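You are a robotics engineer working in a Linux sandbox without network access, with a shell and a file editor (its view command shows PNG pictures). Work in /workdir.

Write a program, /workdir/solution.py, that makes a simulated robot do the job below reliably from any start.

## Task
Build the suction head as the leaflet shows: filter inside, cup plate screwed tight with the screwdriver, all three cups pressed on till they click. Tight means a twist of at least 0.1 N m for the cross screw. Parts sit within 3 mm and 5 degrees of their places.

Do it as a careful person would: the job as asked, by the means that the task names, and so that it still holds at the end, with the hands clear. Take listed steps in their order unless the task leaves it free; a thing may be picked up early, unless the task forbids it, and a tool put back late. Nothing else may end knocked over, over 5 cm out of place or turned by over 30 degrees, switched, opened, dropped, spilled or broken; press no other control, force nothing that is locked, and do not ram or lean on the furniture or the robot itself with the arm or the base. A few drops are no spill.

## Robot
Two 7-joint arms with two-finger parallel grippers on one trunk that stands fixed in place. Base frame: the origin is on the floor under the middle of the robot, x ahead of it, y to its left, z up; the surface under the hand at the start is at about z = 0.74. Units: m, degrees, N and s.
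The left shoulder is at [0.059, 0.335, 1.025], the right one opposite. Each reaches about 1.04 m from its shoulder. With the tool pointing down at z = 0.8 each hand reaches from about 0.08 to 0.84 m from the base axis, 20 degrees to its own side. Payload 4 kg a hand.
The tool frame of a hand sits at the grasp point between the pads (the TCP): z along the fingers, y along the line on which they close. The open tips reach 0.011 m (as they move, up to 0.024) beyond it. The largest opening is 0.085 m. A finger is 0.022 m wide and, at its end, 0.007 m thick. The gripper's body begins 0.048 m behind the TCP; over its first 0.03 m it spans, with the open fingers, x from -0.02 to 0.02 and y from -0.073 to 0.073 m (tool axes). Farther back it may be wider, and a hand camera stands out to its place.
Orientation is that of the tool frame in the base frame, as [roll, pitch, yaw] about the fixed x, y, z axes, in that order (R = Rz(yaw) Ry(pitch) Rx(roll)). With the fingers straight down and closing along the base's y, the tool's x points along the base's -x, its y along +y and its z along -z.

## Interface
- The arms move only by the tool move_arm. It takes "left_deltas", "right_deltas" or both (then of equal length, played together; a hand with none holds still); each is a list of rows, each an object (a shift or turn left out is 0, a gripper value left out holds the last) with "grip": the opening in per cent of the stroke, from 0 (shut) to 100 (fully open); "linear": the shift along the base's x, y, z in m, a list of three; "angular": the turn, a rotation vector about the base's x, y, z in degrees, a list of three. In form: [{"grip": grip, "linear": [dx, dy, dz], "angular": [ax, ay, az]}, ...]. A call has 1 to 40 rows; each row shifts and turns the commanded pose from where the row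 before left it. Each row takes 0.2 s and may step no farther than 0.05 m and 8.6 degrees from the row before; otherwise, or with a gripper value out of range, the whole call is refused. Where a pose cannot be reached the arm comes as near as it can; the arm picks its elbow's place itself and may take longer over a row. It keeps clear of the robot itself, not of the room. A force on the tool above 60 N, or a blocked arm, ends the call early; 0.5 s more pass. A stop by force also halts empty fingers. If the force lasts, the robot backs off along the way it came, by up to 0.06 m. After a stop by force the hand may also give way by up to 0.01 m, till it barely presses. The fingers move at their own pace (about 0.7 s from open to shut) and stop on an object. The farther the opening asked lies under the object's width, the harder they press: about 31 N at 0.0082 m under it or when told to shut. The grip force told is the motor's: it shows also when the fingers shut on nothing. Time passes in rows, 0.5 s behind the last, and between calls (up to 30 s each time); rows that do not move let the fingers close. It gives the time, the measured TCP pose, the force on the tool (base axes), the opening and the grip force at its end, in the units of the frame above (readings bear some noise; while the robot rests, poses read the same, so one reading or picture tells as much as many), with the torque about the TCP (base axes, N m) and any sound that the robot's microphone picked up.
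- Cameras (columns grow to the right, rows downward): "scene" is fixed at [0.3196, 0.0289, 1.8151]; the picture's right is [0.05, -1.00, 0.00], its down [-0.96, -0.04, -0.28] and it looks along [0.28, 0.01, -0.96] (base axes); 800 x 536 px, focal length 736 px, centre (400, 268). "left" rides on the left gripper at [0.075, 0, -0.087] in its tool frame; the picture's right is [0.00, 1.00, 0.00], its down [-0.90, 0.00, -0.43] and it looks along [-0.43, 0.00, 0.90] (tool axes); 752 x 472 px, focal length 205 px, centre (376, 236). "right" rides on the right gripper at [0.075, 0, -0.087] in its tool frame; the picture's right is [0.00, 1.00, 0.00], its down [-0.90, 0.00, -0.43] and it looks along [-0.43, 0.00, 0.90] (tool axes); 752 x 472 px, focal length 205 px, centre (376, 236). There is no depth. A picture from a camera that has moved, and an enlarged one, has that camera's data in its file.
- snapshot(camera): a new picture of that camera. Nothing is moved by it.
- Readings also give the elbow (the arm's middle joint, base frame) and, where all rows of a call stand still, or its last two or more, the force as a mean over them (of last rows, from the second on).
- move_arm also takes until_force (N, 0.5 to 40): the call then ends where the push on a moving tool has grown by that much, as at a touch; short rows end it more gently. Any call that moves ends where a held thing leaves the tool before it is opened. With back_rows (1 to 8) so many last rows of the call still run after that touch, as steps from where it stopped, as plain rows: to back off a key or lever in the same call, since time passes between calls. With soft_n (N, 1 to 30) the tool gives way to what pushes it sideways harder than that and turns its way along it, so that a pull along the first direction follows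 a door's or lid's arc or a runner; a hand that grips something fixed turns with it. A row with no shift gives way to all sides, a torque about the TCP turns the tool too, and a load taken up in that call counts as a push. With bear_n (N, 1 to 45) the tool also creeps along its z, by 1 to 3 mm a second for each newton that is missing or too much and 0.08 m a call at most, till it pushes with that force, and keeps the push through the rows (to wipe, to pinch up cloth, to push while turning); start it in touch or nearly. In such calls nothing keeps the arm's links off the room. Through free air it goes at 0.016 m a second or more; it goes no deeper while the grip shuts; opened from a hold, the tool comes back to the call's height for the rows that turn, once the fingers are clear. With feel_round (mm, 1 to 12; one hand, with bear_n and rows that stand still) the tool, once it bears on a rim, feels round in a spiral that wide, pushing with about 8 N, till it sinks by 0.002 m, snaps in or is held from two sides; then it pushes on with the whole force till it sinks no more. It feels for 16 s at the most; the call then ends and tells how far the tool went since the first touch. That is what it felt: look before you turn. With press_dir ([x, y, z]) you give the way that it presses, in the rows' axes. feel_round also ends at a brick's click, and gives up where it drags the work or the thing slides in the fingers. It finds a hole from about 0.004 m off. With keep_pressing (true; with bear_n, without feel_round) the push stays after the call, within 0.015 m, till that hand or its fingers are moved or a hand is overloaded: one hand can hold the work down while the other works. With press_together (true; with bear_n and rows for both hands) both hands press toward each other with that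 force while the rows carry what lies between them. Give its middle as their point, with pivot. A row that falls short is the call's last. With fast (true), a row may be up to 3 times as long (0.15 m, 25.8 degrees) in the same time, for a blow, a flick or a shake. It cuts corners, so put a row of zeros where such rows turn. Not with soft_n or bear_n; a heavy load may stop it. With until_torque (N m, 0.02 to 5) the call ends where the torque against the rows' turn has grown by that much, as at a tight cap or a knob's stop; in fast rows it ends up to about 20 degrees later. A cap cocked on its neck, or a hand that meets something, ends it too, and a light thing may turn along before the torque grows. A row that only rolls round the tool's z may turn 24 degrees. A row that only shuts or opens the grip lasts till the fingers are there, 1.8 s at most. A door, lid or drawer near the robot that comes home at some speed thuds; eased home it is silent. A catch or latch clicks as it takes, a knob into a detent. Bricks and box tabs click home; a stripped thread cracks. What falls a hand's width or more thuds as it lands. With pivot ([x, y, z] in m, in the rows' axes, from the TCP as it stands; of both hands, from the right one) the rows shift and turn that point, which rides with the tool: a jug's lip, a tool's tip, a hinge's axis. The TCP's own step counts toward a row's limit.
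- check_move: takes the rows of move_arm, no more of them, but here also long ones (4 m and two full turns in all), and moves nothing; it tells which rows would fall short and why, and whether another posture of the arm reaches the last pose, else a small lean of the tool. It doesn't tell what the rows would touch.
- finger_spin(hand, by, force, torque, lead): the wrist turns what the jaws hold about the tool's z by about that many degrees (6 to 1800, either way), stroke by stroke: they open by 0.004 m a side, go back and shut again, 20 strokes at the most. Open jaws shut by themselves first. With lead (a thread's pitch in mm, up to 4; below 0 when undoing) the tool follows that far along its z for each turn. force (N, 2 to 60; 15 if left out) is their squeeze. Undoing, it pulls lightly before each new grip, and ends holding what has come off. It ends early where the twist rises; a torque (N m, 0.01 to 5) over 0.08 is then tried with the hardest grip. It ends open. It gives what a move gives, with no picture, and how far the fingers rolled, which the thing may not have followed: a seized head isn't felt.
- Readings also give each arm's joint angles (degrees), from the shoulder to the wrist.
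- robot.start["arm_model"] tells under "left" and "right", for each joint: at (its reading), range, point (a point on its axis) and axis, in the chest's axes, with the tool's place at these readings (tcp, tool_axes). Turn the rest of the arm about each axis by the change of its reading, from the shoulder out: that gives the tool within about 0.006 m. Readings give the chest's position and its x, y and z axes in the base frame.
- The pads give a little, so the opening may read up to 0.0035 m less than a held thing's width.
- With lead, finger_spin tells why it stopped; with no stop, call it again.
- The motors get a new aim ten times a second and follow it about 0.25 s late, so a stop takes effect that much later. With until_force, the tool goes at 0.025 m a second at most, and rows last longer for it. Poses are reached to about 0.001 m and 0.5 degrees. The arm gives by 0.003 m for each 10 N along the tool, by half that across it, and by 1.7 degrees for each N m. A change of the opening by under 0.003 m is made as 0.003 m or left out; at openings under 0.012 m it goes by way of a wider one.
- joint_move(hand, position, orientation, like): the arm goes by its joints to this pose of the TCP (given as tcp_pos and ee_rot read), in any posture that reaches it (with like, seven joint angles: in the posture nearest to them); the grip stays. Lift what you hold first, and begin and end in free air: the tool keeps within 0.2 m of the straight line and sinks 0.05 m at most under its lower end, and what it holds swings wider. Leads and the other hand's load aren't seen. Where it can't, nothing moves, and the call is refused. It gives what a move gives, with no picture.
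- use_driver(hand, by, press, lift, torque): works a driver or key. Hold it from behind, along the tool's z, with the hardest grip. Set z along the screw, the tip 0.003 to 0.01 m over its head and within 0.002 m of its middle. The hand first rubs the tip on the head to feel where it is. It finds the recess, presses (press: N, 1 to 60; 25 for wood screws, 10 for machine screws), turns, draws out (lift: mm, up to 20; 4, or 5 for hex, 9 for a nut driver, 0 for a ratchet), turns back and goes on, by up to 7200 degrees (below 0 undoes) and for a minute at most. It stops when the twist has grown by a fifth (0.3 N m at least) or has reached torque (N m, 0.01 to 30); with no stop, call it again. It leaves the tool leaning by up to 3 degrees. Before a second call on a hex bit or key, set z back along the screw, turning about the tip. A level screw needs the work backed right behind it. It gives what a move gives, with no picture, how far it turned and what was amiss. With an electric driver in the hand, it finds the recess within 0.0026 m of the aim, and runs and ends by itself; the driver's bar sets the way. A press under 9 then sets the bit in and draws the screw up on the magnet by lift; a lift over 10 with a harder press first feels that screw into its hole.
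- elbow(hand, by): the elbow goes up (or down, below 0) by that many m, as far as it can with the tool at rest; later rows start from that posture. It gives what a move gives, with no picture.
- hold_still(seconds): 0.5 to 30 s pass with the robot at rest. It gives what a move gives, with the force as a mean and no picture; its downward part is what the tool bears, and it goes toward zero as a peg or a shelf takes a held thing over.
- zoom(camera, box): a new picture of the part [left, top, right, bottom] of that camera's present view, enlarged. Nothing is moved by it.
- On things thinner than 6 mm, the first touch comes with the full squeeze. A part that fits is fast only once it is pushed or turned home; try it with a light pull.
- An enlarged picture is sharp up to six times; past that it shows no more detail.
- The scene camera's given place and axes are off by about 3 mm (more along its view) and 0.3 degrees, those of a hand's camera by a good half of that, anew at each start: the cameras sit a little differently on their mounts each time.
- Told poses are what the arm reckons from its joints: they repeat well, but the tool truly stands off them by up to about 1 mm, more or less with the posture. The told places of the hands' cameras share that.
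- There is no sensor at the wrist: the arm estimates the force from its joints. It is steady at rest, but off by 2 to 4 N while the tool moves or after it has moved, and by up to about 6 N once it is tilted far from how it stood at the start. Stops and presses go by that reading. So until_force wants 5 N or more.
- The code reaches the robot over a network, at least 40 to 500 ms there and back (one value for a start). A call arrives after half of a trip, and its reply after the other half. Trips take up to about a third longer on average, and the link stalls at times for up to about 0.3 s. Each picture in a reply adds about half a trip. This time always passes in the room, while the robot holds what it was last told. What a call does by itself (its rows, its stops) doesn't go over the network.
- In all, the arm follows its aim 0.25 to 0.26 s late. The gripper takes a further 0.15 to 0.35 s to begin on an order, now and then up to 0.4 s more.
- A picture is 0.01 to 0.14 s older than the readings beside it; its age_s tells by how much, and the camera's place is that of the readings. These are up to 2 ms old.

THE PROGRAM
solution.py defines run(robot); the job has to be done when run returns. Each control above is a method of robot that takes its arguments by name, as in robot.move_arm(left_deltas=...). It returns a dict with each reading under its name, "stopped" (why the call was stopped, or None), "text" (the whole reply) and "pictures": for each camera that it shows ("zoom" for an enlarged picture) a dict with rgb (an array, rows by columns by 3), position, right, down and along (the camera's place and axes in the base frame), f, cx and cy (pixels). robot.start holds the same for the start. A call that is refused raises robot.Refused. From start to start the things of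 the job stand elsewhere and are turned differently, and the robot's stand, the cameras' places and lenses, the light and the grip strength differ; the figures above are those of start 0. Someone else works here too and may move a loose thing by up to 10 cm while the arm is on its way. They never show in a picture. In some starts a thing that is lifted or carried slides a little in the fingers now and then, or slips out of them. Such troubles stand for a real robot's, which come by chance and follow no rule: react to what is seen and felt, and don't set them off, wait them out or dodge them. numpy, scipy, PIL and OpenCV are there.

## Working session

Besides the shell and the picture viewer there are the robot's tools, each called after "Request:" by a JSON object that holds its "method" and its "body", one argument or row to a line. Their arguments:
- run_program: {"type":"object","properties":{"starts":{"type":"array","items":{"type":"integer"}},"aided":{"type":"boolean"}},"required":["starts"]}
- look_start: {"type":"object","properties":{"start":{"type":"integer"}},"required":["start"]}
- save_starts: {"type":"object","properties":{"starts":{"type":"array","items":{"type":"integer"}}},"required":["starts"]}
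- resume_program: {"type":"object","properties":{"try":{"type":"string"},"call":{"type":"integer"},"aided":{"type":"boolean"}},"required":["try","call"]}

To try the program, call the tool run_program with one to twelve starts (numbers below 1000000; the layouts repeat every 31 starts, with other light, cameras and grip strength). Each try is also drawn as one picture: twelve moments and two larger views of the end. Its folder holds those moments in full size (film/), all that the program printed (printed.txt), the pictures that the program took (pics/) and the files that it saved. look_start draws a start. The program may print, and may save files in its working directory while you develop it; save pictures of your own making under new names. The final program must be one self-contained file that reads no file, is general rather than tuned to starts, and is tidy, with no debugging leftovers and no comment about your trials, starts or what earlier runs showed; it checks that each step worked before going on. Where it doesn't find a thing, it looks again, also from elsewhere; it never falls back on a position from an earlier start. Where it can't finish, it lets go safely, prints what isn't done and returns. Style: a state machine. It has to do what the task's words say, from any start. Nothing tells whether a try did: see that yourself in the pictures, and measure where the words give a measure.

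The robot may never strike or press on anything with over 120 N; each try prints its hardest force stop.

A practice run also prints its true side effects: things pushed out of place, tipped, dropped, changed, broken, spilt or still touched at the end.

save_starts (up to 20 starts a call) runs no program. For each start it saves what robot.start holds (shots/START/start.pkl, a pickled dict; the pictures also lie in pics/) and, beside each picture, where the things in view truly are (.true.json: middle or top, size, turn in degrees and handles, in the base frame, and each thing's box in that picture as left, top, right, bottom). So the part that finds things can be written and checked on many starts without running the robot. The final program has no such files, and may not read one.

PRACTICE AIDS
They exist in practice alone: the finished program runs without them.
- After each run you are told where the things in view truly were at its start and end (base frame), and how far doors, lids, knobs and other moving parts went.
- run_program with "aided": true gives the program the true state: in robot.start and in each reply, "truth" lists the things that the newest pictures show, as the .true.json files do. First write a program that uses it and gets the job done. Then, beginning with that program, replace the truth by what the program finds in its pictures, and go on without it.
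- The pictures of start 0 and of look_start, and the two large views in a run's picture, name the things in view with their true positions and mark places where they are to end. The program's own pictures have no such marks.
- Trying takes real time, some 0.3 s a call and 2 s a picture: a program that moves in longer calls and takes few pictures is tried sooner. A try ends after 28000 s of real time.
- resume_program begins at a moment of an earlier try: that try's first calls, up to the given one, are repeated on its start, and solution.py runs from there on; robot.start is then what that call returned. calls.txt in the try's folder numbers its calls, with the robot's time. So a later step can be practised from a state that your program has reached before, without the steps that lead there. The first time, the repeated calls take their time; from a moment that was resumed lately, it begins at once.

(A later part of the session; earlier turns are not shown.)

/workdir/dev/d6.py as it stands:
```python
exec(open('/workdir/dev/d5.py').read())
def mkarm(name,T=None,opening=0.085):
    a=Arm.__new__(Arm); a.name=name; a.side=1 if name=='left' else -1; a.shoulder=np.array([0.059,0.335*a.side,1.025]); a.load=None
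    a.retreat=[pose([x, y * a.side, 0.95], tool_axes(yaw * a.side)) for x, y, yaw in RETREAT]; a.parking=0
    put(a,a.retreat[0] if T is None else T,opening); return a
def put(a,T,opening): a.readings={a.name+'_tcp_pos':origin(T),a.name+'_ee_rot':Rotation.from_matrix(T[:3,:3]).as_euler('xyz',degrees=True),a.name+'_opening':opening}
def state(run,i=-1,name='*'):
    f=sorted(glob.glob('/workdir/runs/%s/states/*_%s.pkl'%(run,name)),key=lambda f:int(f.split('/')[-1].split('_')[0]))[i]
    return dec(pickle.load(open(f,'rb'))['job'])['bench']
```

```bash
cd /workdir; cat src/70_job*; cat dev/debug.py; cat dev/inject.py dev/hard.py
```

```text
# ---------------------------------------------------------------------- the job

WORK_AREA = box(np.linspace(0.35, 0.85, 9), np.linspace(-0.25, 0.4, 9), [TABLE])
HANDOVER = pose([0.42, -0.06, 0.805], axes([0, 1, 1], Z))
HANDLE_HOLD = inverse(pose(0.155 * Z, axes(-Z, Y)))


class Job(Worker):
    """The state machine. Each state returns the next one; after a Setback it is entered anew by way of recover."""
    PATIENCE = 24

    def __init__(self, robot):
        super().__init__(robot)
        self.interrupted, self.felt_home = None, {CUP_PLATE: [], SUCTION_CUP: []}
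        self.head, self.tight = None, 0
        self.blade_hold = None

    def run(self):
        state, visits = self.get_ready, Counter()
        while state:
            visits[state] += 1
            if visits[state] > self.PATIENCE:
                state = self.give_up
            try:
                following = state()
            except Setback as setback:
                print(f"{state.__name__}: {setback}")
                if state != self.recover:
                    self.interrupted, visits[self.recover] = state, 0
                following = self.recover
            state = following

    def get_ready(self):
        for arm in self.arms:
            arm.unwind()
            arm.calibrate()
            arm.lift(0.09, step=0.045)
            for arm.parking, station in enumerate(arm.retreat):
                arm.go(station)
                view = self.scene.look(hidden=arm.solids)
                if view.share(WORK_AREA[view.shows(WORK_AREA)]) > 0.95:
                    break
        return self.find_fixtures

    def find_fixtures(self):
        if self.bench:
            self.park()
        self.scene.balance(self.scene.look(np.array([0.5, 0.05, TABLE]), 0.15))
        view = self.scene.look()
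        leaflet, housing = find_leaflet(view), find_housing(self.scene.look(origin(find_housing(view)), 0.06))
        self.bench, places = Bench(housing, leaflet), [housing]
        for yaw in (60, 240):
            self.hover(self.left, origin(places[-1]) + 0.07 * Z, yaw)
            places.append(find_housing(self.left.look(origin(places[-1]), 0.07)))
        if not near(places[1], places[2], 0.004, 3):
            raise Setback("the two close looks at the housing do not agree")
        error = np.mean([origin(T) for T in places[1:]], axis=0) - origin(housing)
        yaw = np.mean([bearing(T[:3, 0]) for T in places[1:]])
        self.scene.error = self.scene.error + error
        self.bench = Bench(pose(origin(housing) + error, turn(Z, yaw)), shifted(leaflet, error))
        return self.insert_filter

    def insert_filter(self):
        seats = self.bench.seats(AIR_FILTER)
        if self.confirm(AIR_FILTER, seats):
            return self.clear_round_housing
        goals = spun(seats)
        arm = self.fetch(AIR_FILTER, goals)
        goal = self.bring(arm, self.choose_goal(arm, goals), 0.045, [("red", moved(pose(FILTER_DEPTH * Z), SEAL))])
        self.set_in(arm, goal, FILTER_DEPTH, 0.004, probing(0.0015, 2))
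        self.release(arm)
        return self.insert_filter

    def clear_round_housing(self):
        """Moves away the screws and cups that the growing head would overhang."""
        self.survey()
        bench = self.bench
        head = moved(bench.housing, CUP_PLATE.solids) + [s for seat in bench.seats(SUCTION_CUP) for s in moved(seat, CUP)]
        for thing in bench.all(SCREW) + bench.all(SUCTION_CUP):
            places = self.resting_places(thing.kind, 1)
            if apart(thing.middle, origin(bench.housing)) < 0.16:
                now, later = (self.plan(thing, places, self.arms, False, more=more) for more in ((), head))
                if now and (not later or later.cost > now.cost + 2.5) and self.move_aside(thing, 1):
                    return self.clear_round_housing
        return self.seat_plate

    def seat_plate(self):
        if self.confirm(CUP_PLATE, self.felt_home[CUP_PLATE]):
            return self.stand_screw
        goal = self.bench.housing
        arm = self.fetch(CUP_PLATE, [(goal, 0)])
        self.bring(arm, goal, 0.035)
        self.set_in(arm, goal, 0.014, 0.0035, probing(0.0012, 2))
        self.felt_home[CUP_PLATE] = [goal]
        self.bench.mounted.append(Thing(CUP_PLATE, goal))
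        self.release(arm)
        return self.seat_plate

    def stand_screw(self):
        seats = [raised(seat, -SCREW_TRAVEL * (i < self.tight)) for i, seat in enumerate(self.bench.seats(SCREW))]
        if self.confirm(SCREW, seats):
            return self.take_driver
        goals = spun([raised(seat, 0.002) for seat in self.bench.free_seats(SCREW)])
        arm = self.fetch(SCREW, goals)
        if abs(arm.opening - SCREW.width) > 0.002:
            raise Setback("the screw is not held by its head")
        goal = self.bring(arm, self.choose_goal(arm, goals), 0.016, [("dark", [ring(0.0034, PLATE_TOP - 0.0025)])])
        self.set_in(arm, goal, PLATE_TOP - 0.002, 0.003, probing(0.0012, 2))
        self.release(arm, 0.005)
        return self.stand_screw

    def take_driver(self):
        """The right hand lifts the screwdriver by its blade, and the left takes its handle from behind."""
        giver = self.fetch(DRIVER, [(HANDOVER, 0)], [self.right])
        self.blade_hold = giver.load.pose
        self.travel(giver, HANDOVER @ inverse(giver.load.pose))
        self.hand_over(giver, HANDLE_HOLD, 0.031)
        return self.tighten

    def tighten(self):
        if not self.left.load:
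            return self.take_driver
        if self.head is None:
            self.head = self.find_head(self.left, self.bench.seats(SCREW)[self.tight])
        if self.head is None:
            return self.return_driver
        self.drive(self.left, self.head)
        self.head, self.tight = None, self.tight + 1
        return self.tighten if self.tight < SCREW.count else self.return_driver

    def return_driver(self):
        if self.left.load:
            self.travel(self.left, HANDOVER @ inverse(self.left.load.pose))
            self.hand_over(self.left, self.blade_hold, DRIVER.width)
            self.put_down(self.right, self.resting_places(DRIVER, self.right.side))
        if self.at_home(self.find(DRIVER)[0]):
            return self.press_cup if self.tight == SCREW.count else self.stand_screw
        goals = self.resting_places(DRIVER, self.right.side)
        self.put_down(self.fetch(DRIVER, goals), goals)
        return self.return_driver

    def press_cup(self):
        if self.confirm(SUCTION_CUP, self.felt_home[SUCTION_CUP]):
            self.park()
            print("The suction head is built.")
            return None
        goals = spun(self.bench.free_seats(SUCTION_CUP))
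        arm = self.fetch(SUCTION_CUP, goals)
        seat = self.choose_goal(arm, goals)
        nipple = moved(pose(-NIPPLES[0] - CUP_SEAT * Z), BRASS[1:2]) + lathe((-0.005, 0.0078), (0.0005, 0.0078))
        goal = self.bring(arm, seat, 0.032, [("brass", nipple)])
        grasp, clicks = goal @ inverse(arm.load.pose), arm.clicks
        self.set_in(arm, goal, 0.01, 0.012, [np.zeros(3)])
        arm.press(origin(grasp)[2] - 0.004)
        if arm.clicks == clicks and origin(arm.pose)[2] > origin(grasp)[2] + 0.005:
            raise Setback("the cup does not go onto the nipple")
        self.release(arm, 0.012)
        if arm.clicks == clicks:
            self.push_home(arm, goal)
        if arm.clicks == clicks:
            raise Setback("the cup does not click")
        self.bench.mounted.append(Thing(SUCTION_CUP, seat))
        self.felt_home[SUCTION_CUP] = [cup.pose for cup in self.bench.built_in(SUCTION_CUP)]
        if not self.straighten(arm, goal, grasp):
            print("A cup may not stand quite straight.")
        return self.press_cup

    def recover(self):
        """Lifts the hands clear and frees them; only a screwdriver in working hold is kept."""
        self.upset = True
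        for arm in sorted((arm for arm in self.arms if self.bench and not arm.parked), key=lambda arm: bool(arm.load)):
            headroom = origin(arm.retreat[0])[2] - origin(arm.pose)[2]
            if headroom > 0.01:
                self.lift_off(arm, HOVER if not arm.load else 0.03)
            if arm.flipped or not arm.load and not arm.can_follow([raised(arm.pose, 0.01), arm.retreat[0]]):
                arm.move(arm.within_reach(raised(arm.pose, max(0.01, headroom))))
                arm.unwind()
            if arm.load and not (arm.load.kind is DRIVER and near(arm.load.pose, HANDLE_HOLD, 0.05, 30)):
                self.put_down(arm, self.resting_places(arm.load.kind, arm.side))
        return self.interrupted

    def give_up(self):
        """Leaves the hands empty and clear, and tells what is not done."""
        if DRIVER in self.homes:
            with suppress(Setback):
                self.return_driver()
        for arm in self.arms:
            with suppress(Setback):
                if arm.load:
                    arm.lower(arm.held.floor - TABLE + 0.005, step=0.005)
                    self.release(arm)
        if self.bench:
            with suppress(Setback):
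                self.park()
        for kind in (AIR_FILTER, CUP_PLATE, SCREW, SUCTION_CUP):
            missing = len(self.bench.free_seats(kind)) if self.bench else kind.count
            if missing:
                print(f"Not done: {missing} x {kind.name} not in place.")
        if self.tight < SCREW.count:
            print(f"Not done: {SCREW.count - self.tight} x screw not tight.")


def run(robot):
    Job(robot).run()

# ---- development aids (not part of the final program)
import os, time, pickle, traceback
np.set_printoptions(precision=4, suppress=True, linewidth=200)
DBG = dict(n=0, truth=[], calls=0, t=0)
os.makedirs('dbg', exist_ok=True)
NAMES = {'air filter': AIR_FILTER, 'cup plate': CUP_PLATE, 'cross screw': SCREW, 'suction cup': SUCTION_CUP, 'cross screwdriver': DRIVER}
import builtins
LOG = open('log.txt', 'w'); MOVES = open('moves.txt', 'w')
def say(*a): builtins.print('[%d %.0fs]' % (DBG['calls'], DBG['t']), *a, file=LOG, flush=True)
def print(*a): say('!!', *a)
class Spy:
    def __init__(s, robot): s._r = robot; s.start = robot.start; s.Refused = robot.Refused
    def __getattr__(s, name):
        f = getattr(s._r, name)
        def g(**kw):
            DBG['calls'] += 1
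            r = f(**kw)
            if 'truth' in r and r.get('pictures'): DBG['truth'] = r['truth']
            if 't' in r: DBG['t'] = r['t']
            if 'left_tcp_pos' in r:
                for h in ('left', 'right'):
                    if h + '_deltas' in kw or kw.get('hand') == h:
                        builtins.print(DBG['calls'], name, h, len(kw.get(h + '_deltas', [])), {k: v for k, v in kw.items() if 'deltas' not in k}, [x for x in kw.get(h + '_deltas', [])[:1] if 'grip' in x], r[h + '_tcp_pos'], r[h + '_ee_rot'], 'F', r[h + '_wrist_force'], 'w', r[h + '_opening'], r[h + '_gripper_force'], r[h + '_joint angles'], (r['stopped'] or '')[:70], file=MOVES, flush=True)
            if name == 'check_move' and 'every row is in reach' not in r['text']: say('   check_move:', r['text'][:160].replace('\n', ' '))
            heard = [l for l in r['text'].split('\n') if 'heard' in l]
            if heard: say('   ', heard)
            if r.get('stopped') and 'as much as was asked' not in r['stopped']: say('   stop:', r['stopped'][:150])
            if name == 'use_driver': say('   ', [l for l in r['text'].split('\n') if not l.startswith(('left', 'right', 'chest', 't:'))])
            return r
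        return g
def overlay(view, items, tag):
    DBG['n'] += 1
    im = np.clip(view.rgb * 160, 0, 255).astype(np.uint8)[..., ::-1].copy()
    for solids in items:
        try: p, n = view.outline(solids, count=70)
        except Exception: continue
        for u in view.project(p): cv2.circle(im, (int(u[0] * 8), int(u[1] * 8)), 7, (0, 0, 255), -1, cv2.LINE_AA, 3)
    cv2.putText(im, '%d %s' % (DBG['calls'], tag), (5, 25), 0, 0.8, (0, 255, 255), 2)
    cv2.imwrite('dbg/%03d_%s.jpg' % (DBG['n'], tag.split()[0]), im)
    if KEEP_VIEWS:
        v = View.__new__(View); v.__dict__.update(view.__dict__); v.shades = {}; v.rgb = view.rgb.astype(np.float16)
        pickle.dump(dict(view=v.__dict__, items=items, truth=DBG['truth'], tag=tag, extra=DBG.pop('extra', None)), open('dbg/%03d_%s.pkl' % (DBG['n'], tag.split()[0]), 'wb'))
KEEP_VIEWS = True
def versus(thing):
    tr = [u for u in DBG['truth'] if NAMES.get(u['name']) is thing.kind]
    m = thing.middle if thing.kind is not CUP_PLATE else apply(thing.pose, [-0.0145, 0, 0.015])
    s = '%s q%.2f at %s tilt %.0f' % (thing.kind.name, thing.quality, m.round(4), angle(thing.axis, Z))
    if thing.kind is CUP_PLATE: s += ' yaw %.1f' % wrap(bearing(thing.pose[:3, 0]) - 90)
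    if not tr: return s
    u = min(tr, key=lambda u: np.linalg.norm(np.array(u['centre']) - m))
    return s + ' | off %s tilt %s yaw %s' % (((m - u['centre']) * 1000).round(1), u['tilt'], u['yaw'])
_rec = Bench.recognise
def recognise(self, kind, view, guesses, doubt, before=None):
    t = _rec(self, kind, view, guesses, doubt, before)
    who = 'scene' if view.position[2] > 1.3 else 'hand'
    say('  see(%s)' % who, versus(t)); DBG['extra'] = (guesses, enc(self), enc(before))
    overlay(view, [moved(t.pose, s) for _, s in kind.looks], '%s_%s q%.2f' % (who, kind.name, t.quality))
    return t
Bench.recognise = recognise
_lean = Bench.recognise_leaning
def recognise_leaning(self, level, views):
    t0 = time.process_time(); t = _lean(self, level, views)
    say('  !! lean', versus(t), 'cpu %.0f' % (time.process_time() - t0))
    for v in views:
        DBG['extra'] = (enc(level), enc(self), enc(t))
        overlay(v, [moved(t.pose, s) for _, s in t.kind.looks], 'lean_%s q%.2f' % (t.kind.name, t.quality))
    return t
Bench.recognise_leaning = recognise_leaning
_look = Camera.look
def look(self, *a, **k):
    DBG['view'] = _look(self, *a, **k); return DBG['view']
Camera.look = look
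def wrap_method(cls, name, before=None, after=None):
    f = getattr(cls, name, None)
    if f is None: return
    def g(self, *a, **k):
        if before: before(self, *a, **k)
        r = None
        try:
            r = f(self, *a, **k); return r
        finally:
            if after:
                try: after(self, r, *a, **k)
                except Exception: say(traceback.format_exc())
    g.__name__ = name; setattr(cls, name, g)
def describe(T):
    yaw, lean = yaw_and_lean(T[:3, :3]); return '%s yaw %.0f lean %.0f@%.0f' % (origin(T).round(4), yaw, np.linalg.norm(lean), bearing(-T[:3, 2]))
def before_load(s, arm, *a, **k): DBG['hold'] = arm.load.pose
def after_load(s, r, arm, *a, **k):
    if not arm.load: return
    h = arm.held; d = arm.load.along(h.kind.grip_at) - apply(DBG['hold'], h.kind.grip_at * Z)
    h.quality = arm.load.quality; say('  load', versus(h), 'moved', (d * 1000).round(1), rotation_vector(arm.load.pose[:3, :3] @ DBG['hold'][:3, :3].T).round(1), 'open', arm.opening)
    DBG['extra'] = (arm.pose, DBG['hold'], arm.opening)
    overlay(DBG['view'], [moved(h.pose, s) for _, s in HELD_LOOKS.get(h.kind, h.kind.looks)], 'load_%s q%.2f' % (h.kind.name, h.quality))
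wrap_method(Worker, 'check_load', before_load, after_load)
wrap_method(Worker, 'close_on', lambda s, t, g: say(' grasp', t.kind.name, g.arm.name, describe(g.pose), 'open %.3f cost %.1f' % (g.opening, g.cost)),
            lambda s, r, t, g: say('  closed', g.arm.opening, 'off', ((origin(g.arm.pose) - origin(g.pose)) * 1000).round(1), 'q', g.arm.read('joint angles')))
wrap_method(Worker, 'set_in', lambda s, arm, goal, *a, **k: (say(' set_in', describe(goal @ inverse(arm.load.pose)), 'q', arm.read('joint angles')), DBG.update(goal=goal)), lambda s, *a, **k: DBG.pop('goal', None))
wrap_method(Arm, 'lower', None, lambda arm, r, *a, **k: 'goal' in DBG and arm.load and say('   poke', r, ((origin(arm.held.pose) - origin(DBG['goal'])) * 1000).round(1), arm.read('wrist_force')))
wrap_method(Worker, 'put_down', None, lambda s, r, arm, g: say(' put down', describe(arm.pose)))
wrap_method(Arm, 'calibrate', None, lambda s, r: say('calibrated', s.name, s.camera.error * 1000, s.read('joint angles')))
wrap_method(Job, 'find_fixtures', None, lambda s, r: s.bench and say('housing', origin(s.bench.housing), bearing(s.bench.housing[:3, 0]), s.scene.error, 'leaflet', origin(s.bench.leaflet), 'parkings', [a.parking for a in s.arms]))
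_fit = fit
def fit(views, looks, T, *a, **k):
    r = _fit(views, looks, T, *a, **k)
    who = __import__('sys')._getframe(1).f_code.co_name
    if who == 'find_bit': DBG.setdefault('qs', []).append(round(r[1], 2))
    elif who not in ('refit', 'check_load', 'calibrate', '<genexpr>', 'recognise_leaning'):
        say('  fit in', who, 'q%.2f' % r[1], 'moved', ((origin(r[0]) - origin(T)) * 1000).round(1), rotation_vector(r[0][:3, :3] @ T[:3, :3].T).round(1), 'to', origin(r[0]).round(4))
        DBG['extra'] = (T, a, k); overlay(views[0], [moved(r[0], s) for _, s in looks], '%s q%.2f' % (who, r[1]))
    return r
def enc(x):
    if isinstance(x, Thing): return ('Thing', x.kind.name, x.pose, x.quality)
    if isinstance(x, Kind): return ('Kind', x.name)
    if isinstance(x, View): return ('View', {**x.__dict__, 'shades': {}, 'rgb': x.rgb.astype(np.float16)})
    if isinstance(x, Bench): return ('Bench', enc(x.__dict__))
    if isinstance(x, list): return [enc(y) for y in x]
    if isinstance(x, dict): return {enc(k): enc(v) for k, v in x.items()}
    return x
def dec(x):
    K = {k.name: k for k in KINDS}
    if isinstance(x, tuple) and isinstance(x[0], str):
        if x[0] == 'Thing': return Thing(K[x[1]], x[2], x[3])
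        if x[0] == 'Kind': return K[x[1]]
        if x[0] == 'View': v = View.__new__(View); v.__dict__.update(x[1]); v.rgb = v.rgb.astype(np.float32); return v
        if x[0] == 'Bench': b = Bench(None, None); b.__dict__.update(dec(x[1])); return b
    if isinstance(x, list): return [dec(y) for y in x]
    if isinstance(x, dict): return {dec(k): dec(v) for k, v in x.items()}
    return x
def dump(job, name):
    os.makedirs('states', exist_ok=True)
    d = {k: enc(v) for k, v in job.__dict__.items() if k not in ('left', 'right', 'arms', 'scene', 'interrupted', 'get_ready')}
    cams = [(c.white, c.error) for c in (job.scene, job.left.camera, job.right.camera)]
    pickle.dump(dict(job=d, cams=cams, loads=[enc(a.load) for a in job.arms], state=name, parkings=[a.parking for a in job.arms]), open('states/%d_%s.pkl' % (DBG['calls'], name), 'wb'))
    say('STATE', name)
STATES = 'insert_filter clear_round_housing seat_plate stand_screw take_driver tighten return_driver press_cup give_up'.split()
for _n in STATES: wrap_method(Job, _n, lambda s, _n=_n: dump(s, _n))
RESUME = None
def restore(robot):
    import base64, zlib
    call, blob = RESUME; d = pickle.loads(zlib.decompress(base64.b64decode(blob)))
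    job = Job(Spy(robot)); job.__dict__.update(dec(d['job'])); DBG['calls'] = call + 3
    for c, (w, e) in zip((job.scene, job.left.camera, job.right.camera), d['cams']): c.white, c.error = w, e
    for a, l in zip(job.arms, d['loads']): a.load = dec(l); a.at_rest = False
    for a, p in zip(job.arms, d.get('parkings', [0, 0])): a.parking = p
    job.get_ready = getattr(job, d['state'])
    return job
def tipinfo(arm): return ((origin(arm.held.pose) - DBG['hole']) * 1000).round(1) if arm.load else None
wrap_method(Worker, 'drive', lambda s, arm, head: DBG.update(hole=head))
wrap_method(Worker, 'find_bit', None, lambda s, r, arm, R: arm.load and (say('  bit', (origin(arm.load.pose) * 1000).round(1), 'q', DBG.pop('qs', None), 'lean %.0f' % angle(R[:, 2], Z), arm.read('joint angles')),
            overlay(DBG['view'], [arm.held.solids[-2:]], 'bit')))
wrap_method(Worker, 'set_bit', None, lambda s, r, arm, *a: say('   touch', tipinfo(arm)))
wrap_method(Arm, 'twist', None, lambda arm, r, p, ax, deg, pace: say('   twist', deg, pace, r, tipinfo(arm), arm.read('wrist_force'), 'j7', arm.read('joint angles')[6]))
wrap_method(Arm, 'press', None, lambda arm, r, f: say('   press', arm.clicks, round(1000 * (origin(arm.pose)[2] - f), 1), arm.read('wrist_force'), arm.load and origin(arm.held.pose).round(4)))
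def run(robot):
    t0 = time.process_time()
    try: (restore(robot) if RESUME else Job(Spy(robot))).run()
    except Exception: say('!! CRASH', traceback.format_exc()[-1500:]); builtins.print('CRASH')
    say('cpu', round(time.process_time() - t0))
def after_slip(job, r):
    if DBG.get('lost') and not any(a.load for a in job.arms) and job.bench:
        job.park(); job.scene.look()
        say('!! LANDED', [((np.array(u['centre']) - origin(job.bench.housing)).round(3).tolist(), u['tilt']) for u in DBG['truth'] if NAMES.get(u['name']) is DBG['lost']])
    DBG['lost'] = None
_call = Arm.call
def call(self, tool, **k):
    kind = self.load and self.load.kind
    try: return _call(self, tool, **k)
    except Setback as e:
        if 'slipped' in str(e): DBG['lost'] = kind
        raise
Arm.call = call
wrap_method(Job, 'recover', None, after_slip)
_marks = Bench.small_marks
def small_marks(self, view):
    r = _marks(self, view); DBG['m'] = DBG.get('m', 0) + 1
    if DBG['m'] < 70:
        os.makedirs('marks', exist_ok=True)
        pickle.dump(dict(view=enc(view), bench=enc(self), truth=DBG['truth'], found=r), open('marks/%04d.pkl' % DBG['calls'], 'wb'))
    return r
Bench.small_marks = small_marks
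MOST_CALLS = 2500
def cut(job):
    if DBG['calls'] > MOST_CALLS: job.PATIENCE = 0
wrap_method(Job, 'recover', cut)

# ---- test harness: lets go of loads during carries
import random
DROP = dict(p=0.75, most={'filter': 2, 'plate': 2, 'screw': 4, 'cup': 4, 'screwdriver': 2}, n=Counter(), skip_drive=True, late=0.7)
RND = random.Random()
Job.PATIENCE = 12
_play = Arm.play
def play(self, rows, **options):
    way = sum(np.linalg.norm(r.get('linear', [0])) for r in rows)
    if self.load and not options and way > 0.05 and len(rows) > 8 and DBG.get('job') and DBG['job'].bench:
        name = self.load.kind.name
        track = origin(self.pose) + np.cumsum([r.get('linear', [0, 0, 0]) for r in rows], axis=0)
        over = [i for i, p in enumerate(track) if apart(p, origin(DBG['job'].bench.housing)) < 0.1]
        late = RND.random() < DROP['late']
        ks = over if late else list(range(len(rows)))
        if ks and DROP['n'][name] < DROP['most'][name] and RND.random() < DROP['p'] * (0.6 if len(rows) == 40 else 1):
            DROP['n'][name] += 1
            k = max(0, RND.choice(ks) - 3); rows = [dict(r) for r in rows[:k + 5]]
            rows[k]['grip'] = min(100, (max(self.opening, self.load.kind.width) + 0.02) / STROKE * 100)
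            load, self.load = self.load, None
            _play(self, rows); say('!! INJECT', name, (origin(self.pose) - origin(DBG['job'].bench.housing)).round(3)); self.load = load
            return _play(self, [{'grip': 0}])
    return _play(self, rows, **options)
Arm.play = play
wrap_method(Job, 'run', lambda s: DBG.update(job=s))
if DROP['skip_drive']:
    def drive(self, arm, head): pass
    Worker.drive = drive

# ---- test harness: leaves the screws close to the housing, then seats the plate
import random
MOST_CALLS = 1100
def insert_filter(self):
    self.bench.mounted.append(Thing(AIR_FILTER, self.bench.seats(AIR_FILTER)[0]))
    if not self.confirm(AIR_FILTER, self.bench.seats(AIR_FILTER)): return _insert(self)
    return self.clear_round_housing
_insert = Job.insert_filter
def clear_round_housing(self):
    self.survey(); rnd = random.Random(); h = origin(self.bench.housing)
    done = DBG.setdefault('placed', [])
    for screw in self.bench.all(SCREW):
        if len(done) == 2 or any(apart(screw.middle, p) < 0.03 for p in done): continue
        while True:
            az = rnd.uniform(0, 360)
            if all(abs(wrap(az - bearing(p - h))) > 60 for p in done): break
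        p = h + rnd.uniform(0.057, 0.078) * heading(az); p[2] = TABLE + 0.008
        goals = [(SCREW.lying(p + z * Z, a), 400 * z + rnd.random()) for z in (0.003, 0.01, 0.02, 0.03) for a in range(0, 360, 15)]
        goals += [(SCREW.standing(p + z * Z, a), 400 * z + 5) for z in (0.003, 0.01, 0.02) for a in range(0, 360, 15)]
        goals.sort(key=lambda g: g[1])
        arm = self.take(screw, lambda seen: self.plan(seen, goals, self.arms, for_good=False))
        if arm:
            goal = self.choose_goal(arm, goals)
            self.travel(arm, raised(goal @ inverse(arm.load.pose), 0.01)); arm.lower(0.01); self.release(arm); done.append(p)
    if len(done) < 2 and DBG.setdefault('tries', 0) < 2:
        DBG['tries'] += 1; return self.clear_round_housing
    self.park(); self.scene.look()
    say('!! PLACED', [((np.array(u['centre']) - h).round(3).tolist(), u['tilt'], u['yaw']) for u in DBG['truth'] if u['name'] == 'cross screw'])
    return self.seat_plate
Job.clear_round_housing = clear_round_housing
_seat = Job.seat_plate
def seat_plate(self):
    r = _seat(self)
    if r == self.stand_screw:
        for s in self.bench.all(SCREW): self.bench.forget(s)
        self.upset = True
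    return r
Job.seat_plate = seat_plate
def take_driver(self): say('!! BOTH STAND')
Job.take_driver = take_driver
```

```bash
cd /workdir; ls runs | tail -30; grep -v check_move runs/043_168/log.txt | grep -v 'see(scene) \(cup\|plate\|screwdr\)' | sed -n 25,110p | cut -c1-220
```

```text
035_start33
035_start34
035_start35
035_start36
035_start37
035_start38
035_start39
035_start42
035_start47
035_start50
036_start62
036_start63
036_start64
036_start65
036_start67
036_start69
036_start70
036_start78
043_start110
043_start130
043_start131
043_start167
043_start168
043_start47
043_start51
043_start6
043_start62
043_start64
043_start67
043_start98grep: runs/043_168/log.txt: No such file or directory
```

```bash
cd /workdir; cat dev/lib.py dev/d5.py dev/d14.py dev/near.py dev/d10.py
```

```text
import glob,pickle,sys,time,json,os
sys.path.insert(0,'/workdir')
from mont import mont
for _f in sorted(glob.glob('/workdir/src/*.py')): exec(compile(open(_f).read(),_f,'exec'))
np.set_printoptions(precision=4,suppress=True,linewidth=200)
def logs():
    for f in sorted(glob.glob('/workdir/runs/0[12]*/log.pkl'),key=lambda f:int(f.split('start')[1].split('/')[0])):
        yield int(f.split('start')[1].split('/')[0]),pickle.load(open(f,'rb'))
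def whites(log):
    w={}
    for l in log:
        if l['tag']=='fingers': w[l['cam']]=np.median(l['pic']['rgb'][:250,250:500].reshape(-1,3),0)
        if l['tag']=='tile' and 'scene' not in w: w['scene']=np.median(l['pic']['rgb'].reshape(-1,3),0)
    return w
def draw(view,items,ctr=None,half=None,k=1):
    im=np.clip(view.rgb*150,0,255).astype(np.uint8)[...,::-1].copy()
    off=np.zeros(2)
    if ctr is not None:
        c=view.project(ctr); h=int(half*view.scale(ctr)); off=np.round(c)-h
        im=cv2.warpAffine(im,np.array([[1,0,-off[0]],[0,1,-off[1]]],float),(2*h,2*h)); k=k/(2*h)
    if k!=1: im=cv2.resize(im,None,fx=k,fy=k,interpolation=cv2.INTER_CUBIC)
    for solids in items:
        p,n=view.outline(solids,count=90)
        for u in (view.project(p)-off+0.5)*k-0.5: cv2.circle(im,(int(u[0]*8),int(u[1]*8)),5,(0,0,255),-1,cv2.LINE_AA,3)
    return im
exec(open('/workdir/dev/lib.py').read())
src=open('/workdir/dev/debug.py').read()
exec(src[src.index('def enc(x)'):src.index('def dump(')])
def load(f):
    d=pickle.load(open(f,'rb')); v=dec(('View',d['view'])); g,b,before=d['extra']
    return v,g,dec(b),dec(before),[u for u in d['truth'] if u['name']=='cross screw'],d
exec(open('/workdir/dev/lib.py').read())
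import re
for f in sorted(sum([glob.glob('/workdir/runs/%s/log.txt'%g) for g in sys.argv[1:]],[])):
    L=open(f).read().split('\n'); H=None; last=None
    for i,l in enumerate(L):
        m=re.search(r'\] housing \[([^\]]*)\]',l)
        if m: H=np.array(m[1].split(),float)
        m=re.search(r'(see\(hand\)|lean) screw q(\S+) at \[([^\]]*)\] tilt (\d+) \| off \[([^\]]*)\] tilt (\d+) yaw (\S+)',l)
        if m and float(m[2])>0.43: last=m
        m=re.search(r'^\[(\d+).*grasp screw (\w+) \[([^\]]*)\] yaw (\S+) lean (\d+)@(\S+) open (\S+) cost (\S+)',l)
        if m and last and H is not None:
            c=next((x for x in L[i:i+8] if 'closed' in x),''); ok=not any('!!' in x and ('did not close' in x or 'met some' in x) for x in L[i:i+6] if int(x[1:].split()[0])<int(m[1])+25)
            mc=re.search(r'closed (\S+) off \[([^\]]*)\]',c)
            p=np.array(last[3].split(),float); off=np.array(last[5].split(),float); tr=p-off/1000; T=np.array(m[3].split(),float)
            lean,laz=float(m[5]),float(m[6]); tip=T-0.023*np.sin(np.radians(lean))*heading(laz)
            d=tr-tip; yaw=float(m[4])
            if (tr-H)[:2].__abs__().max()<0.095 or not ok:
              print(f[14:-8],m[1],'OK  ' if ok else 'FAIL','at',((tr-H+[0,0,0.075])*1000).round(),'tilt %s/%s'%(last[4],last[6]),'err',off.round(),'slant %3.0f'%wrap(yaw-float(last[7])-90),'lean %2.0f'%lean,'along %.0f across %.0f'%(1000*d@heading(yaw),1000*d@heading(yaw+90)),'open',m[7],'cost',m[8],'closed',mc and mc[1],mc and mc[2])
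"""near.py RUN x y [lo hi]: dbg pictures (recognise calls) aimed near a place"""
exec(open('/workdir/dev/d5.py').read())
run,x,y=sys.argv[1],float(sys.argv[2]),float(sys.argv[3]); out=[]
for f in sorted(glob.glob(f'/workdir/runs/{run}/dbg/*screw.pkl'),key=lambda f:int(os.path.basename(f).split('_')[0])):
    d=pickle.load(open(f,'rb'))
    if d['items'] and apart(np.vstack(d['items'][0]).mean(0),(x,y))<0.015: out.append(f[:-3]+'jpg')
print(len(out)); mont(out[:int(sys.argv[4]) if len(sys.argv)>4 else 12],'/workdir/v/a.png',3,660)
exec(open('/workdir/dev/d6.py').read())
import sys
arms=[mkarm('left'),mkarm('right')]
class C: place=pose([0.075,0,-0.087])
for a in arms: a.camera=C
if len(sys.argv)>3: exec(open(sys.argv[3]).read())
rnd=np.random.default_rng(int(sys.argv[1]))
runs=sorted(glob.glob('/workdir/runs/035_*'))
res=[]
for n in range(int(sys.argv[2])):
    run=rnd.choice(runs).split('/')[-1]
    b=state(run,0,'stand_screw'); b.loose=[t for t in b.loose if t.kind is not SCREW]
    w=Worker.__new__(Worker); w.bench=b; w.tried=[]; w.arms=arms
    while True:
        az=rnd.uniform(0,360); r=rnd.uniform(0.05,0.085); p=origin(b.housing)+r*heading(az)
        onbase=np.abs(p-origin(b.housing))[:2].max()<0.0655
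        p[2]=TABLE+(0.008 if onbase else 0); d=rnd.uniform(0,360)
        s=Thing(SCREW,SCREW.lying(p,d))
        pts=np.vstack(s.solids)
        if np.all(b.relief().height(pts,0,True)<=p[2]+1e-4): break
    t=time.time(); g=w.plan(s,w.resting_places(SCREW,1),arms,False)
    rel=wrap(d-az); res.append(bool(g))
    print(run,origin(b.housing)[:2].round(2),'az %.0f r %.3f base %d rel %.0f'%(wrap(az),r,onbase,rel), g and '%s cost %.1f creeps %d lean %.0f span %.3f'%(g.arm.name,g.cost,g.creeps,angle(g.pose[:3,2],-Z),g.span),'%.0fs'%(time.time()-t),flush=True)
print('coverage',np.mean(res))
```

```bash
cd /workdir; grep -v check_move runs/043_start168/log.txt | grep -v 'see(scene) \(cup\|plate\|screwdr\)' | sed -n 25,120p | cut -c1-200
```

```text
[121 196s]   closed 0.0259 off [ 0.4 -0.2  0.6] q [-4.1, 65.5, -34.3, 54.6, 33.7, 68.2, 64.4]
[131 221s]  put down [0.3998 0.0399 0.8296] yaw -123 lean 0@-96
[131 221s] STATE clear_round_housing
[141 250s]   see(hand) cup q0.75 at [0.7593 0.0985 0.758 ] tilt 0 | off [-0.7  0.5  0. ] tilt 0 yaw -95.0
[141 250s]  grasp cup left [0.7581 0.0992 0.779 ] yaw 150 lean 10@150 open 0.055 cost -1.0
[154 273s]   closed 0.0259 off [ 0.2 -0.3  1.5] q [9.1, 69.5, -27.6, 41.8, 26.2, 63.0, 2.2]
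[164 297s]  put down [0.4613 0.1609 0.8275] yaw 46 lean 10@44
[164 297s] STATE clear_round_housing
[174 324s]   see(hand) screw q0.58 at [0.7424 0.0503 0.7443] tilt 78 | off [ 0.4 -0.7  0.3] tilt 78 yaw -111.0
[181 344s]   see(hand) screw q0.62 at [0.7407 0.0524 0.7443] tilt 78 | off [-1.3  1.4  0.3] tilt 78 yaw -111.0
[181 344s]  grasp screw left [0.7343 0.0554 0.7658] yaw 155 lean 10@155 open 0.018 cost -1.2
[195 370s]   closed 0.0104 off [ 0.5  0.9 -0.6] q [13.3, 69.1, -26.5, 45.8, 28.1, 59.7, -9.4]
[199 376s]    stop: stopped in row 8 (left hand): the held thing left the tool; the commanded pose is now the measured one
[199 376s]  put down [0.6808 0.0345 0.7964] yaw 132 lean 7@147
[199 376s] !! clear_round_housing: the screw slipped out of the left hand
[205 385s] !! LANDED [([-0.003, -0.079, -0.071], 78), ([-0.023, -0.126, -0.071], 78)]
[205 385s] STATE clear_round_housing
[209 385s]   see(scene) screw q0.28 at [0.5234 0.0038 0.7443] tilt 78 | off [-103.6  -11.2    0.3] tilt 78 yaw 96.0
[210 385s]   see(scene) screw q0.34 at [0.5026 0.0044 0.7443] tilt 78 | off [-124.4  -10.6    0.3] tilt 78 yaw 96.0
[211 385s]   see(scene) screw q0.20 at [0.3863 0.0526 0.7443] tilt 78 | off [-240.7   37.6    0.3] tilt 78 yaw 96.0
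[212 385s]   see(scene) screw q0.19 at [0.4141 0.051  0.7443] tilt 78 | off [-212.9   36.     0.3] tilt 78 yaw 96.0
[214 385s]   see(scene) screw q0.39 at [0.8406 0.3629 0.7443] tilt 78 | off [213.6 347.9   0.3] tilt 78 yaw 96.0
[215 385s]   see(scene) screw q0.38 at [0.8389 0.3339 0.7443] tilt 78 | off [211.9 318.9   0.3] tilt 78 yaw 96.0
[216 385s]   see(scene) screw q0.24 at [0.8425 0.3145 0.7443] tilt 78 | off [215.5 299.5   0.3] tilt 78 yaw 96.0
[217 385s]   see(scene) screw q0.14 at [ 0.6523 -0.0604  0.7563] tilt 78 | off [ 25.3 -75.4  12.3] tilt 78 yaw 96.0
[219 385s]   see(scene) screw q0.38 at [0.84   0.2688 0.7443] tilt 78 | off [213.  253.8   0.3] tilt 78 yaw 96.0
[220 385s]   see(scene) screw q0.37 at [0.8403 0.2551 0.7443] tilt 78 | off [213.3 240.1   0.3] tilt 78 yaw 96.0
[222 385s]   see(scene) screw q0.20 at [0.4495 0.1753 0.7443] tilt 78 | off [-177.5  160.3    0.3] tilt 78 yaw 96.0
[223 385s]   see(scene) screw q0.20 at [0.4698 0.1732 0.7443] tilt 78 | off [-157.2  158.2    0.3] tilt 78 yaw 96.0
[224 385s]   see(scene) screw q0.16 at [0.4017 0.0619 0.7443] tilt 78 | off [-225.3   46.9    0.3] tilt 78 yaw 96.0
[227 385s]   see(scene) screw q0.27 at [1.0708 0.3992 0.7443] tilt 78 | off [443.8 384.2   0.3] tilt 78 yaw 96.0
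[228 385s]   see(scene) screw q0.26 at [1.0706 0.409  0.7443] tilt 78 | off [443.6 394.    0.3] tilt 78 yaw 96.0
[229 385s]   see(scene) screw q0.27 at [1.0703 0.3566 0.7443] tilt 78 | off [443.3 341.6   0.3] tilt 78 yaw 96.0
[231 385s]   see(scene) screw q0.26 at [1.0707 0.4379 0.7443] tilt 78 | off [443.7 422.9   0.3] tilt 78 yaw 96.0
[245 431s]   !! lean screwdriver q0.49 at [ 0.517  -0.1     0.7548] tilt 87 | off [-1.   0.  -0.2] tilt 0 yaw -87.0 cpu 17
[260 474s]   !! lean screw q0.24 at [0.8421 0.3618 0.7563] tilt 157 | off [215.1 346.8  12.3] tilt 78 yaw 96.0 cpu 10
[273 511s]   !! lean screw q0.28 at [0.8396 0.3452 0.7443] tilt 78 | off [212.6 330.2   0.3] tilt 78 yaw 96.0 cpu 11
[286 548s]   !! lean screw q0.28 at [0.8412 0.2679 0.7443] tilt 78 | off [214.2 252.9   0.3] tilt 78 yaw 96.0 cpu 11
[299 586s]   !! lean screw q0.24 at [0.8467 0.2533 0.7338] tilt 86 | off [219.7 238.3 -10.2] tilt 78 yaw 96.0 cpu 12
[306 603s]   see(hand) screw q0.26 at [0.8365 0.3296 0.7443] tilt 78 | off [209.5 314.6   0.3] tilt 78 yaw 96.0
[307 603s]   see(hand) screw q0.25 at [0.8364 0.3215 0.7443] tilt 78 | off [209.4 306.5   0.3] tilt 78 yaw 96.0
[308 603s]   see(hand) screw q0.26 at [0.8372 0.2974 0.7443] tilt 78 | off [210.2 282.4   0.3] tilt 78 yaw 96.0
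[309 603s]   see(hand) screw q0.29 at [0.8385 0.2387 0.7443] tilt 78 | off [211.5 223.7   0.3] tilt 78 yaw 96.0
[311 603s]   see(hand) screw q0.26 at [0.8363 0.3476 0.7443] tilt 78 | off [209.3 332.6   0.3] tilt 78 yaw 96.0
[312 603s]   see(hand) screw q0.30 at [0.8378 0.3578 0.7443] tilt 78 | off [210.8 342.8   0.3] tilt 78 yaw 96.0
[321 627s]   see(hand) screw q0.25 at [ 0.5315 -0.0472  0.7443] tilt 78 | off [-95.5 -62.2   0.3] tilt 78 yaw 96.0
[322 627s]   see(hand) screw q0.24 at [ 0.531  -0.0343  0.7443] tilt 78 | off [-96.  -49.3   0.3] tilt 78 yaw 96.0
[323 627s]   see(hand) screw q0.56 at [0.6456 0.0616 0.7443] tilt 78 | off [-1.4 -0.4  0.3] tilt 78 yaw -93.0
[338 664s]   !! lean screw q0.63 at [0.6469 0.0625 0.7443] tilt 78 | off [-0.1  0.5  0.3] tilt 78 yaw -93.0 cpu 11
[345 703s]   see(hand) screw q0.68 at [0.6472 0.0618 0.7443] tilt 78 | off [ 0.2 -0.2  0.3] tilt 78 yaw -93.0
[345 703s]  grasp screw right [0.6474 0.0523 0.7658] yaw -89 lean 10@-89 open 0.026 cost 6.1
[360 730s]   closed 0.0259 off [-0.2  1.3  3.6] q [18.3, 70.4, -35.3, 45.6, 27.0, 65.1, 49.9]
[360 730s] !! clear_round_housing: the fingers did not close on the screw
[363 734s] STATE clear_round_housing
[369 740s]   see(scene) screw q0.27 at [0.5286 0.0032 0.749 ] tilt 180 | off [-98.4 -11.8   5. ] tilt 78 yaw 96.0
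[370 740s]   see(scene) screw q0.32 at [0.5033 0.005  0.7443] tilt 78 | off [-123.7  -10.     0.3] tilt 78 yaw 96.0
[371 740s]   see(scene) screw q0.21 at [0.3817 0.0422 0.7443] tilt 78 | off [-245.3   27.2    0.3] tilt 78 yaw 96.0
[372 740s]   see(scene) screw q0.22 at [0.4142 0.0511 0.7443] tilt 78 | off [-212.8   36.1    0.3] tilt 78 yaw 96.0
[374 740s]   see(scene) screw q0.26 at [0.8417 0.3426 0.7443] tilt 78 | off [200.7 277.6   0.3] tilt 78 yaw -97.0
[375 740s]   see(scene) screw q0.37 at [0.8389 0.3579 0.7443] tilt 78 | off [197.9 292.9   0.3] tilt 78 yaw -97.0
[376 740s]   see(scene) screw q0.15 at [ 0.6497 -0.0554  0.761 ] tilt 0 | off [ 22.7 -70.4  17. ] tilt 78 yaw 96.0
[378 740s]   see(scene) screw q0.38 at [0.8391 0.3303 0.7443] tilt 78 | off [198.1 265.3   0.3] tilt 78 yaw -97.0
[379 740s]   see(scene) screw q0.36 at [0.8394 0.3016 0.7443] tilt 78 | off [198.4 236.6   0.3] tilt 78 yaw -97.0
[380 740s]   see(scene) screw q0.37 at [0.8401 0.2692 0.7443] tilt 78 | off [199.1 204.2   0.3] tilt 78 yaw -97.0
[381 740s]   see(scene) screw q0.36 at [0.8405 0.2523 0.7443] tilt 78 | off [199.5 187.3   0.3] tilt 78 yaw -97.0
[383 740s]   see(scene) screw q0.19 at [0.4666 0.1758 0.7443] tilt 78 | off [-174.4  110.8    0.3] tilt 78 yaw -97.0
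[384 740s]   see(scene) screw q0.20 at [0.4494 0.175  0.7443] tilt 78 | off [-191.6  110.     0.3] tilt 78 yaw -97.0
[385 740s]   see(scene) screw q0.18 at [0.4057 0.059  0.7443] tilt 78 | off [-221.3   44.     0.3] tilt 78 yaw 96.0
[388 740s]   see(scene) screw q0.25 at [1.0708 0.4136 0.7443] tilt 78 | off [429.8 348.6   0.3] tilt 78 yaw -97.0
[389 740s]   see(scene) screw q0.25 at [1.0697 0.3913 0.7443] tilt 78 | off [428.7 326.3   0.3] tilt 78 yaw -97.0
[390 740s]   see(scene) screw q0.27 at [1.0713 0.357  0.7443] tilt 78 | off [430.3 292.    0.3] tilt 78 yaw -97.0
[392 740s]   see(scene) screw q0.24 at [1.0706 0.4493 0.7443] tilt 78 | off [429.6 384.3   0.3] tilt 78 yaw -97.0
[393 740s]   see(scene) screw q0.24 at [1.0706 0.4289 0.7443] tilt 78 | off [429.6 363.9   0.3] tilt 78 yaw -97.0
[395 740s]   see(scene) screw q0.37 at [0.2898 0.4106 0.7443] tilt 78 | off [-351.2  345.6    0.3] tilt 78 yaw -97.0
[408 788s]   !! lean screwdriver q0.49 at [ 0.5171 -0.1001  0.7548] tilt 87 | off [-0.9 -0.1 -0.2] tilt 0 yaw -87.0 cpu 18
[423 833s]   !! lean screw q0.29 at [0.8396 0.3322 0.7443] tilt 78 | off [198.6 267.2   0.3] tilt 78 yaw -97.0 cpu 12
[436 871s]   !! lean screw q0.28 at [0.8401 0.3517 0.7397] tilt 101 | off [199.1 286.7  -4.3] tilt 78 yaw -97.0 cpu 12
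[449 909s]   !! lean screw q0.28 at [0.8414 0.2655 0.7443] tilt 78 | off [200.4 200.5   0.3] tilt 78 yaw -97.0 cpu 12
[462 946s]   !! lean screw q0.06 at [0.2898 0.4107 0.736 ] tilt 169 | off [-351.2  345.7   -8. ] tilt 78 yaw -97.0 cpu 13
[475 986s]   !! lean screw q0.23 at [0.8386 0.3056 0.75  ] tilt 28 | off [197.6 240.6   6. ] tilt 78 yaw -97.0 cpu 12
[482 1002s]   see(hand) screw q0.28 at [0.6851 0.1597 0.8193] tilt 78 | off [44.1 94.7 75.3] tilt 78 yaw -97.0
[483 1002s]   see(hand) screw q0.24 at [0.8375 0.3099 0.7443] tilt 78 | off [196.5 244.9   0.3] tilt 78 yaw -97.0
[484 1002s]   see(hand) screw q0.26 at [0.8375 0.2868 0.7443] tilt 78 | off [196.5 221.8   0.3] tilt 78 yaw -97.0
[485 1002s]   see(hand) screw q0.28 at [0.8386 0.2258 0.7443] tilt 78 | off [197.6 160.8   0.3] tilt 78 yaw -97.0
[487 1002s]   see(hand) screw q0.26 at [0.8385 0.3576 0.7443] tilt 78 | off [197.5 292.6   0.3] tilt 78 yaw -97.0
[488 1002s]   see(hand) screw q0.25 at [0.8363 0.3309 0.7443] tilt 78 | off [195.3 265.9   0.3] tilt 78 yaw -97.0
[489 1002s]   see(hand) screw q0.24 at [0.836  0.3219 0.7443] tilt 78 | off [195.  256.9   0.3] tilt 78 yaw -97.0
[498 1027s]   see(hand) screw q0.29 at [ 0.529  -0.0775  0.7443] tilt 78 | off [-98.  -92.5   0.3] tilt 78 yaw 96.0
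[499 1027s]   see(hand) screw q0.25 at [ 0.5314 -0.0467  0.7443] tilt 78 | off [-95.6 -61.7   0.3] tilt 78 yaw 96.0
[500 1027s]   see(hand) screw q0.22 at [ 0.5287 -0.0611  0.7443] tilt 78 | off [-98.3 -76.1   0.3] tilt 78 yaw 96.0
[501 1027s]   see(hand) screw q0.23 at [0.2865 0.2661 0.749 ] tilt 180 | off [-354.5  201.1    5. ] tilt 78 yaw -97.0
[503 1027s]   see(hand) screw q0.26 at [ 0.5302 -0.0215  0.7443] tilt 78 | off [-96.8 -36.5   0.3] tilt 78 yaw 96.0
[504 1027s]   see(hand) screw q0.53 at [0.6395 0.0647 0.7443] tilt 78 | off [-1.5 -0.3  0.3] tilt 78 yaw -97.0
[519 1065s]   !! lean screw q0.63 at [0.6407 0.0654 0.7443] tilt 78 | off [-0.3  0.4  0.3] tilt 78 yaw -97.0 cpu 12
[524 1102s]   see(hand) screw q0.64 at [0.6403 0.066  0.7443] tilt 78 | off [-0.7  1.   0.3] tilt 78 yaw -97.0
[524 1102s]  grasp screw left [0.6408 0.056  0.7659] yaw 93 lean 20@-87 open 0.026 cost 9.7
```

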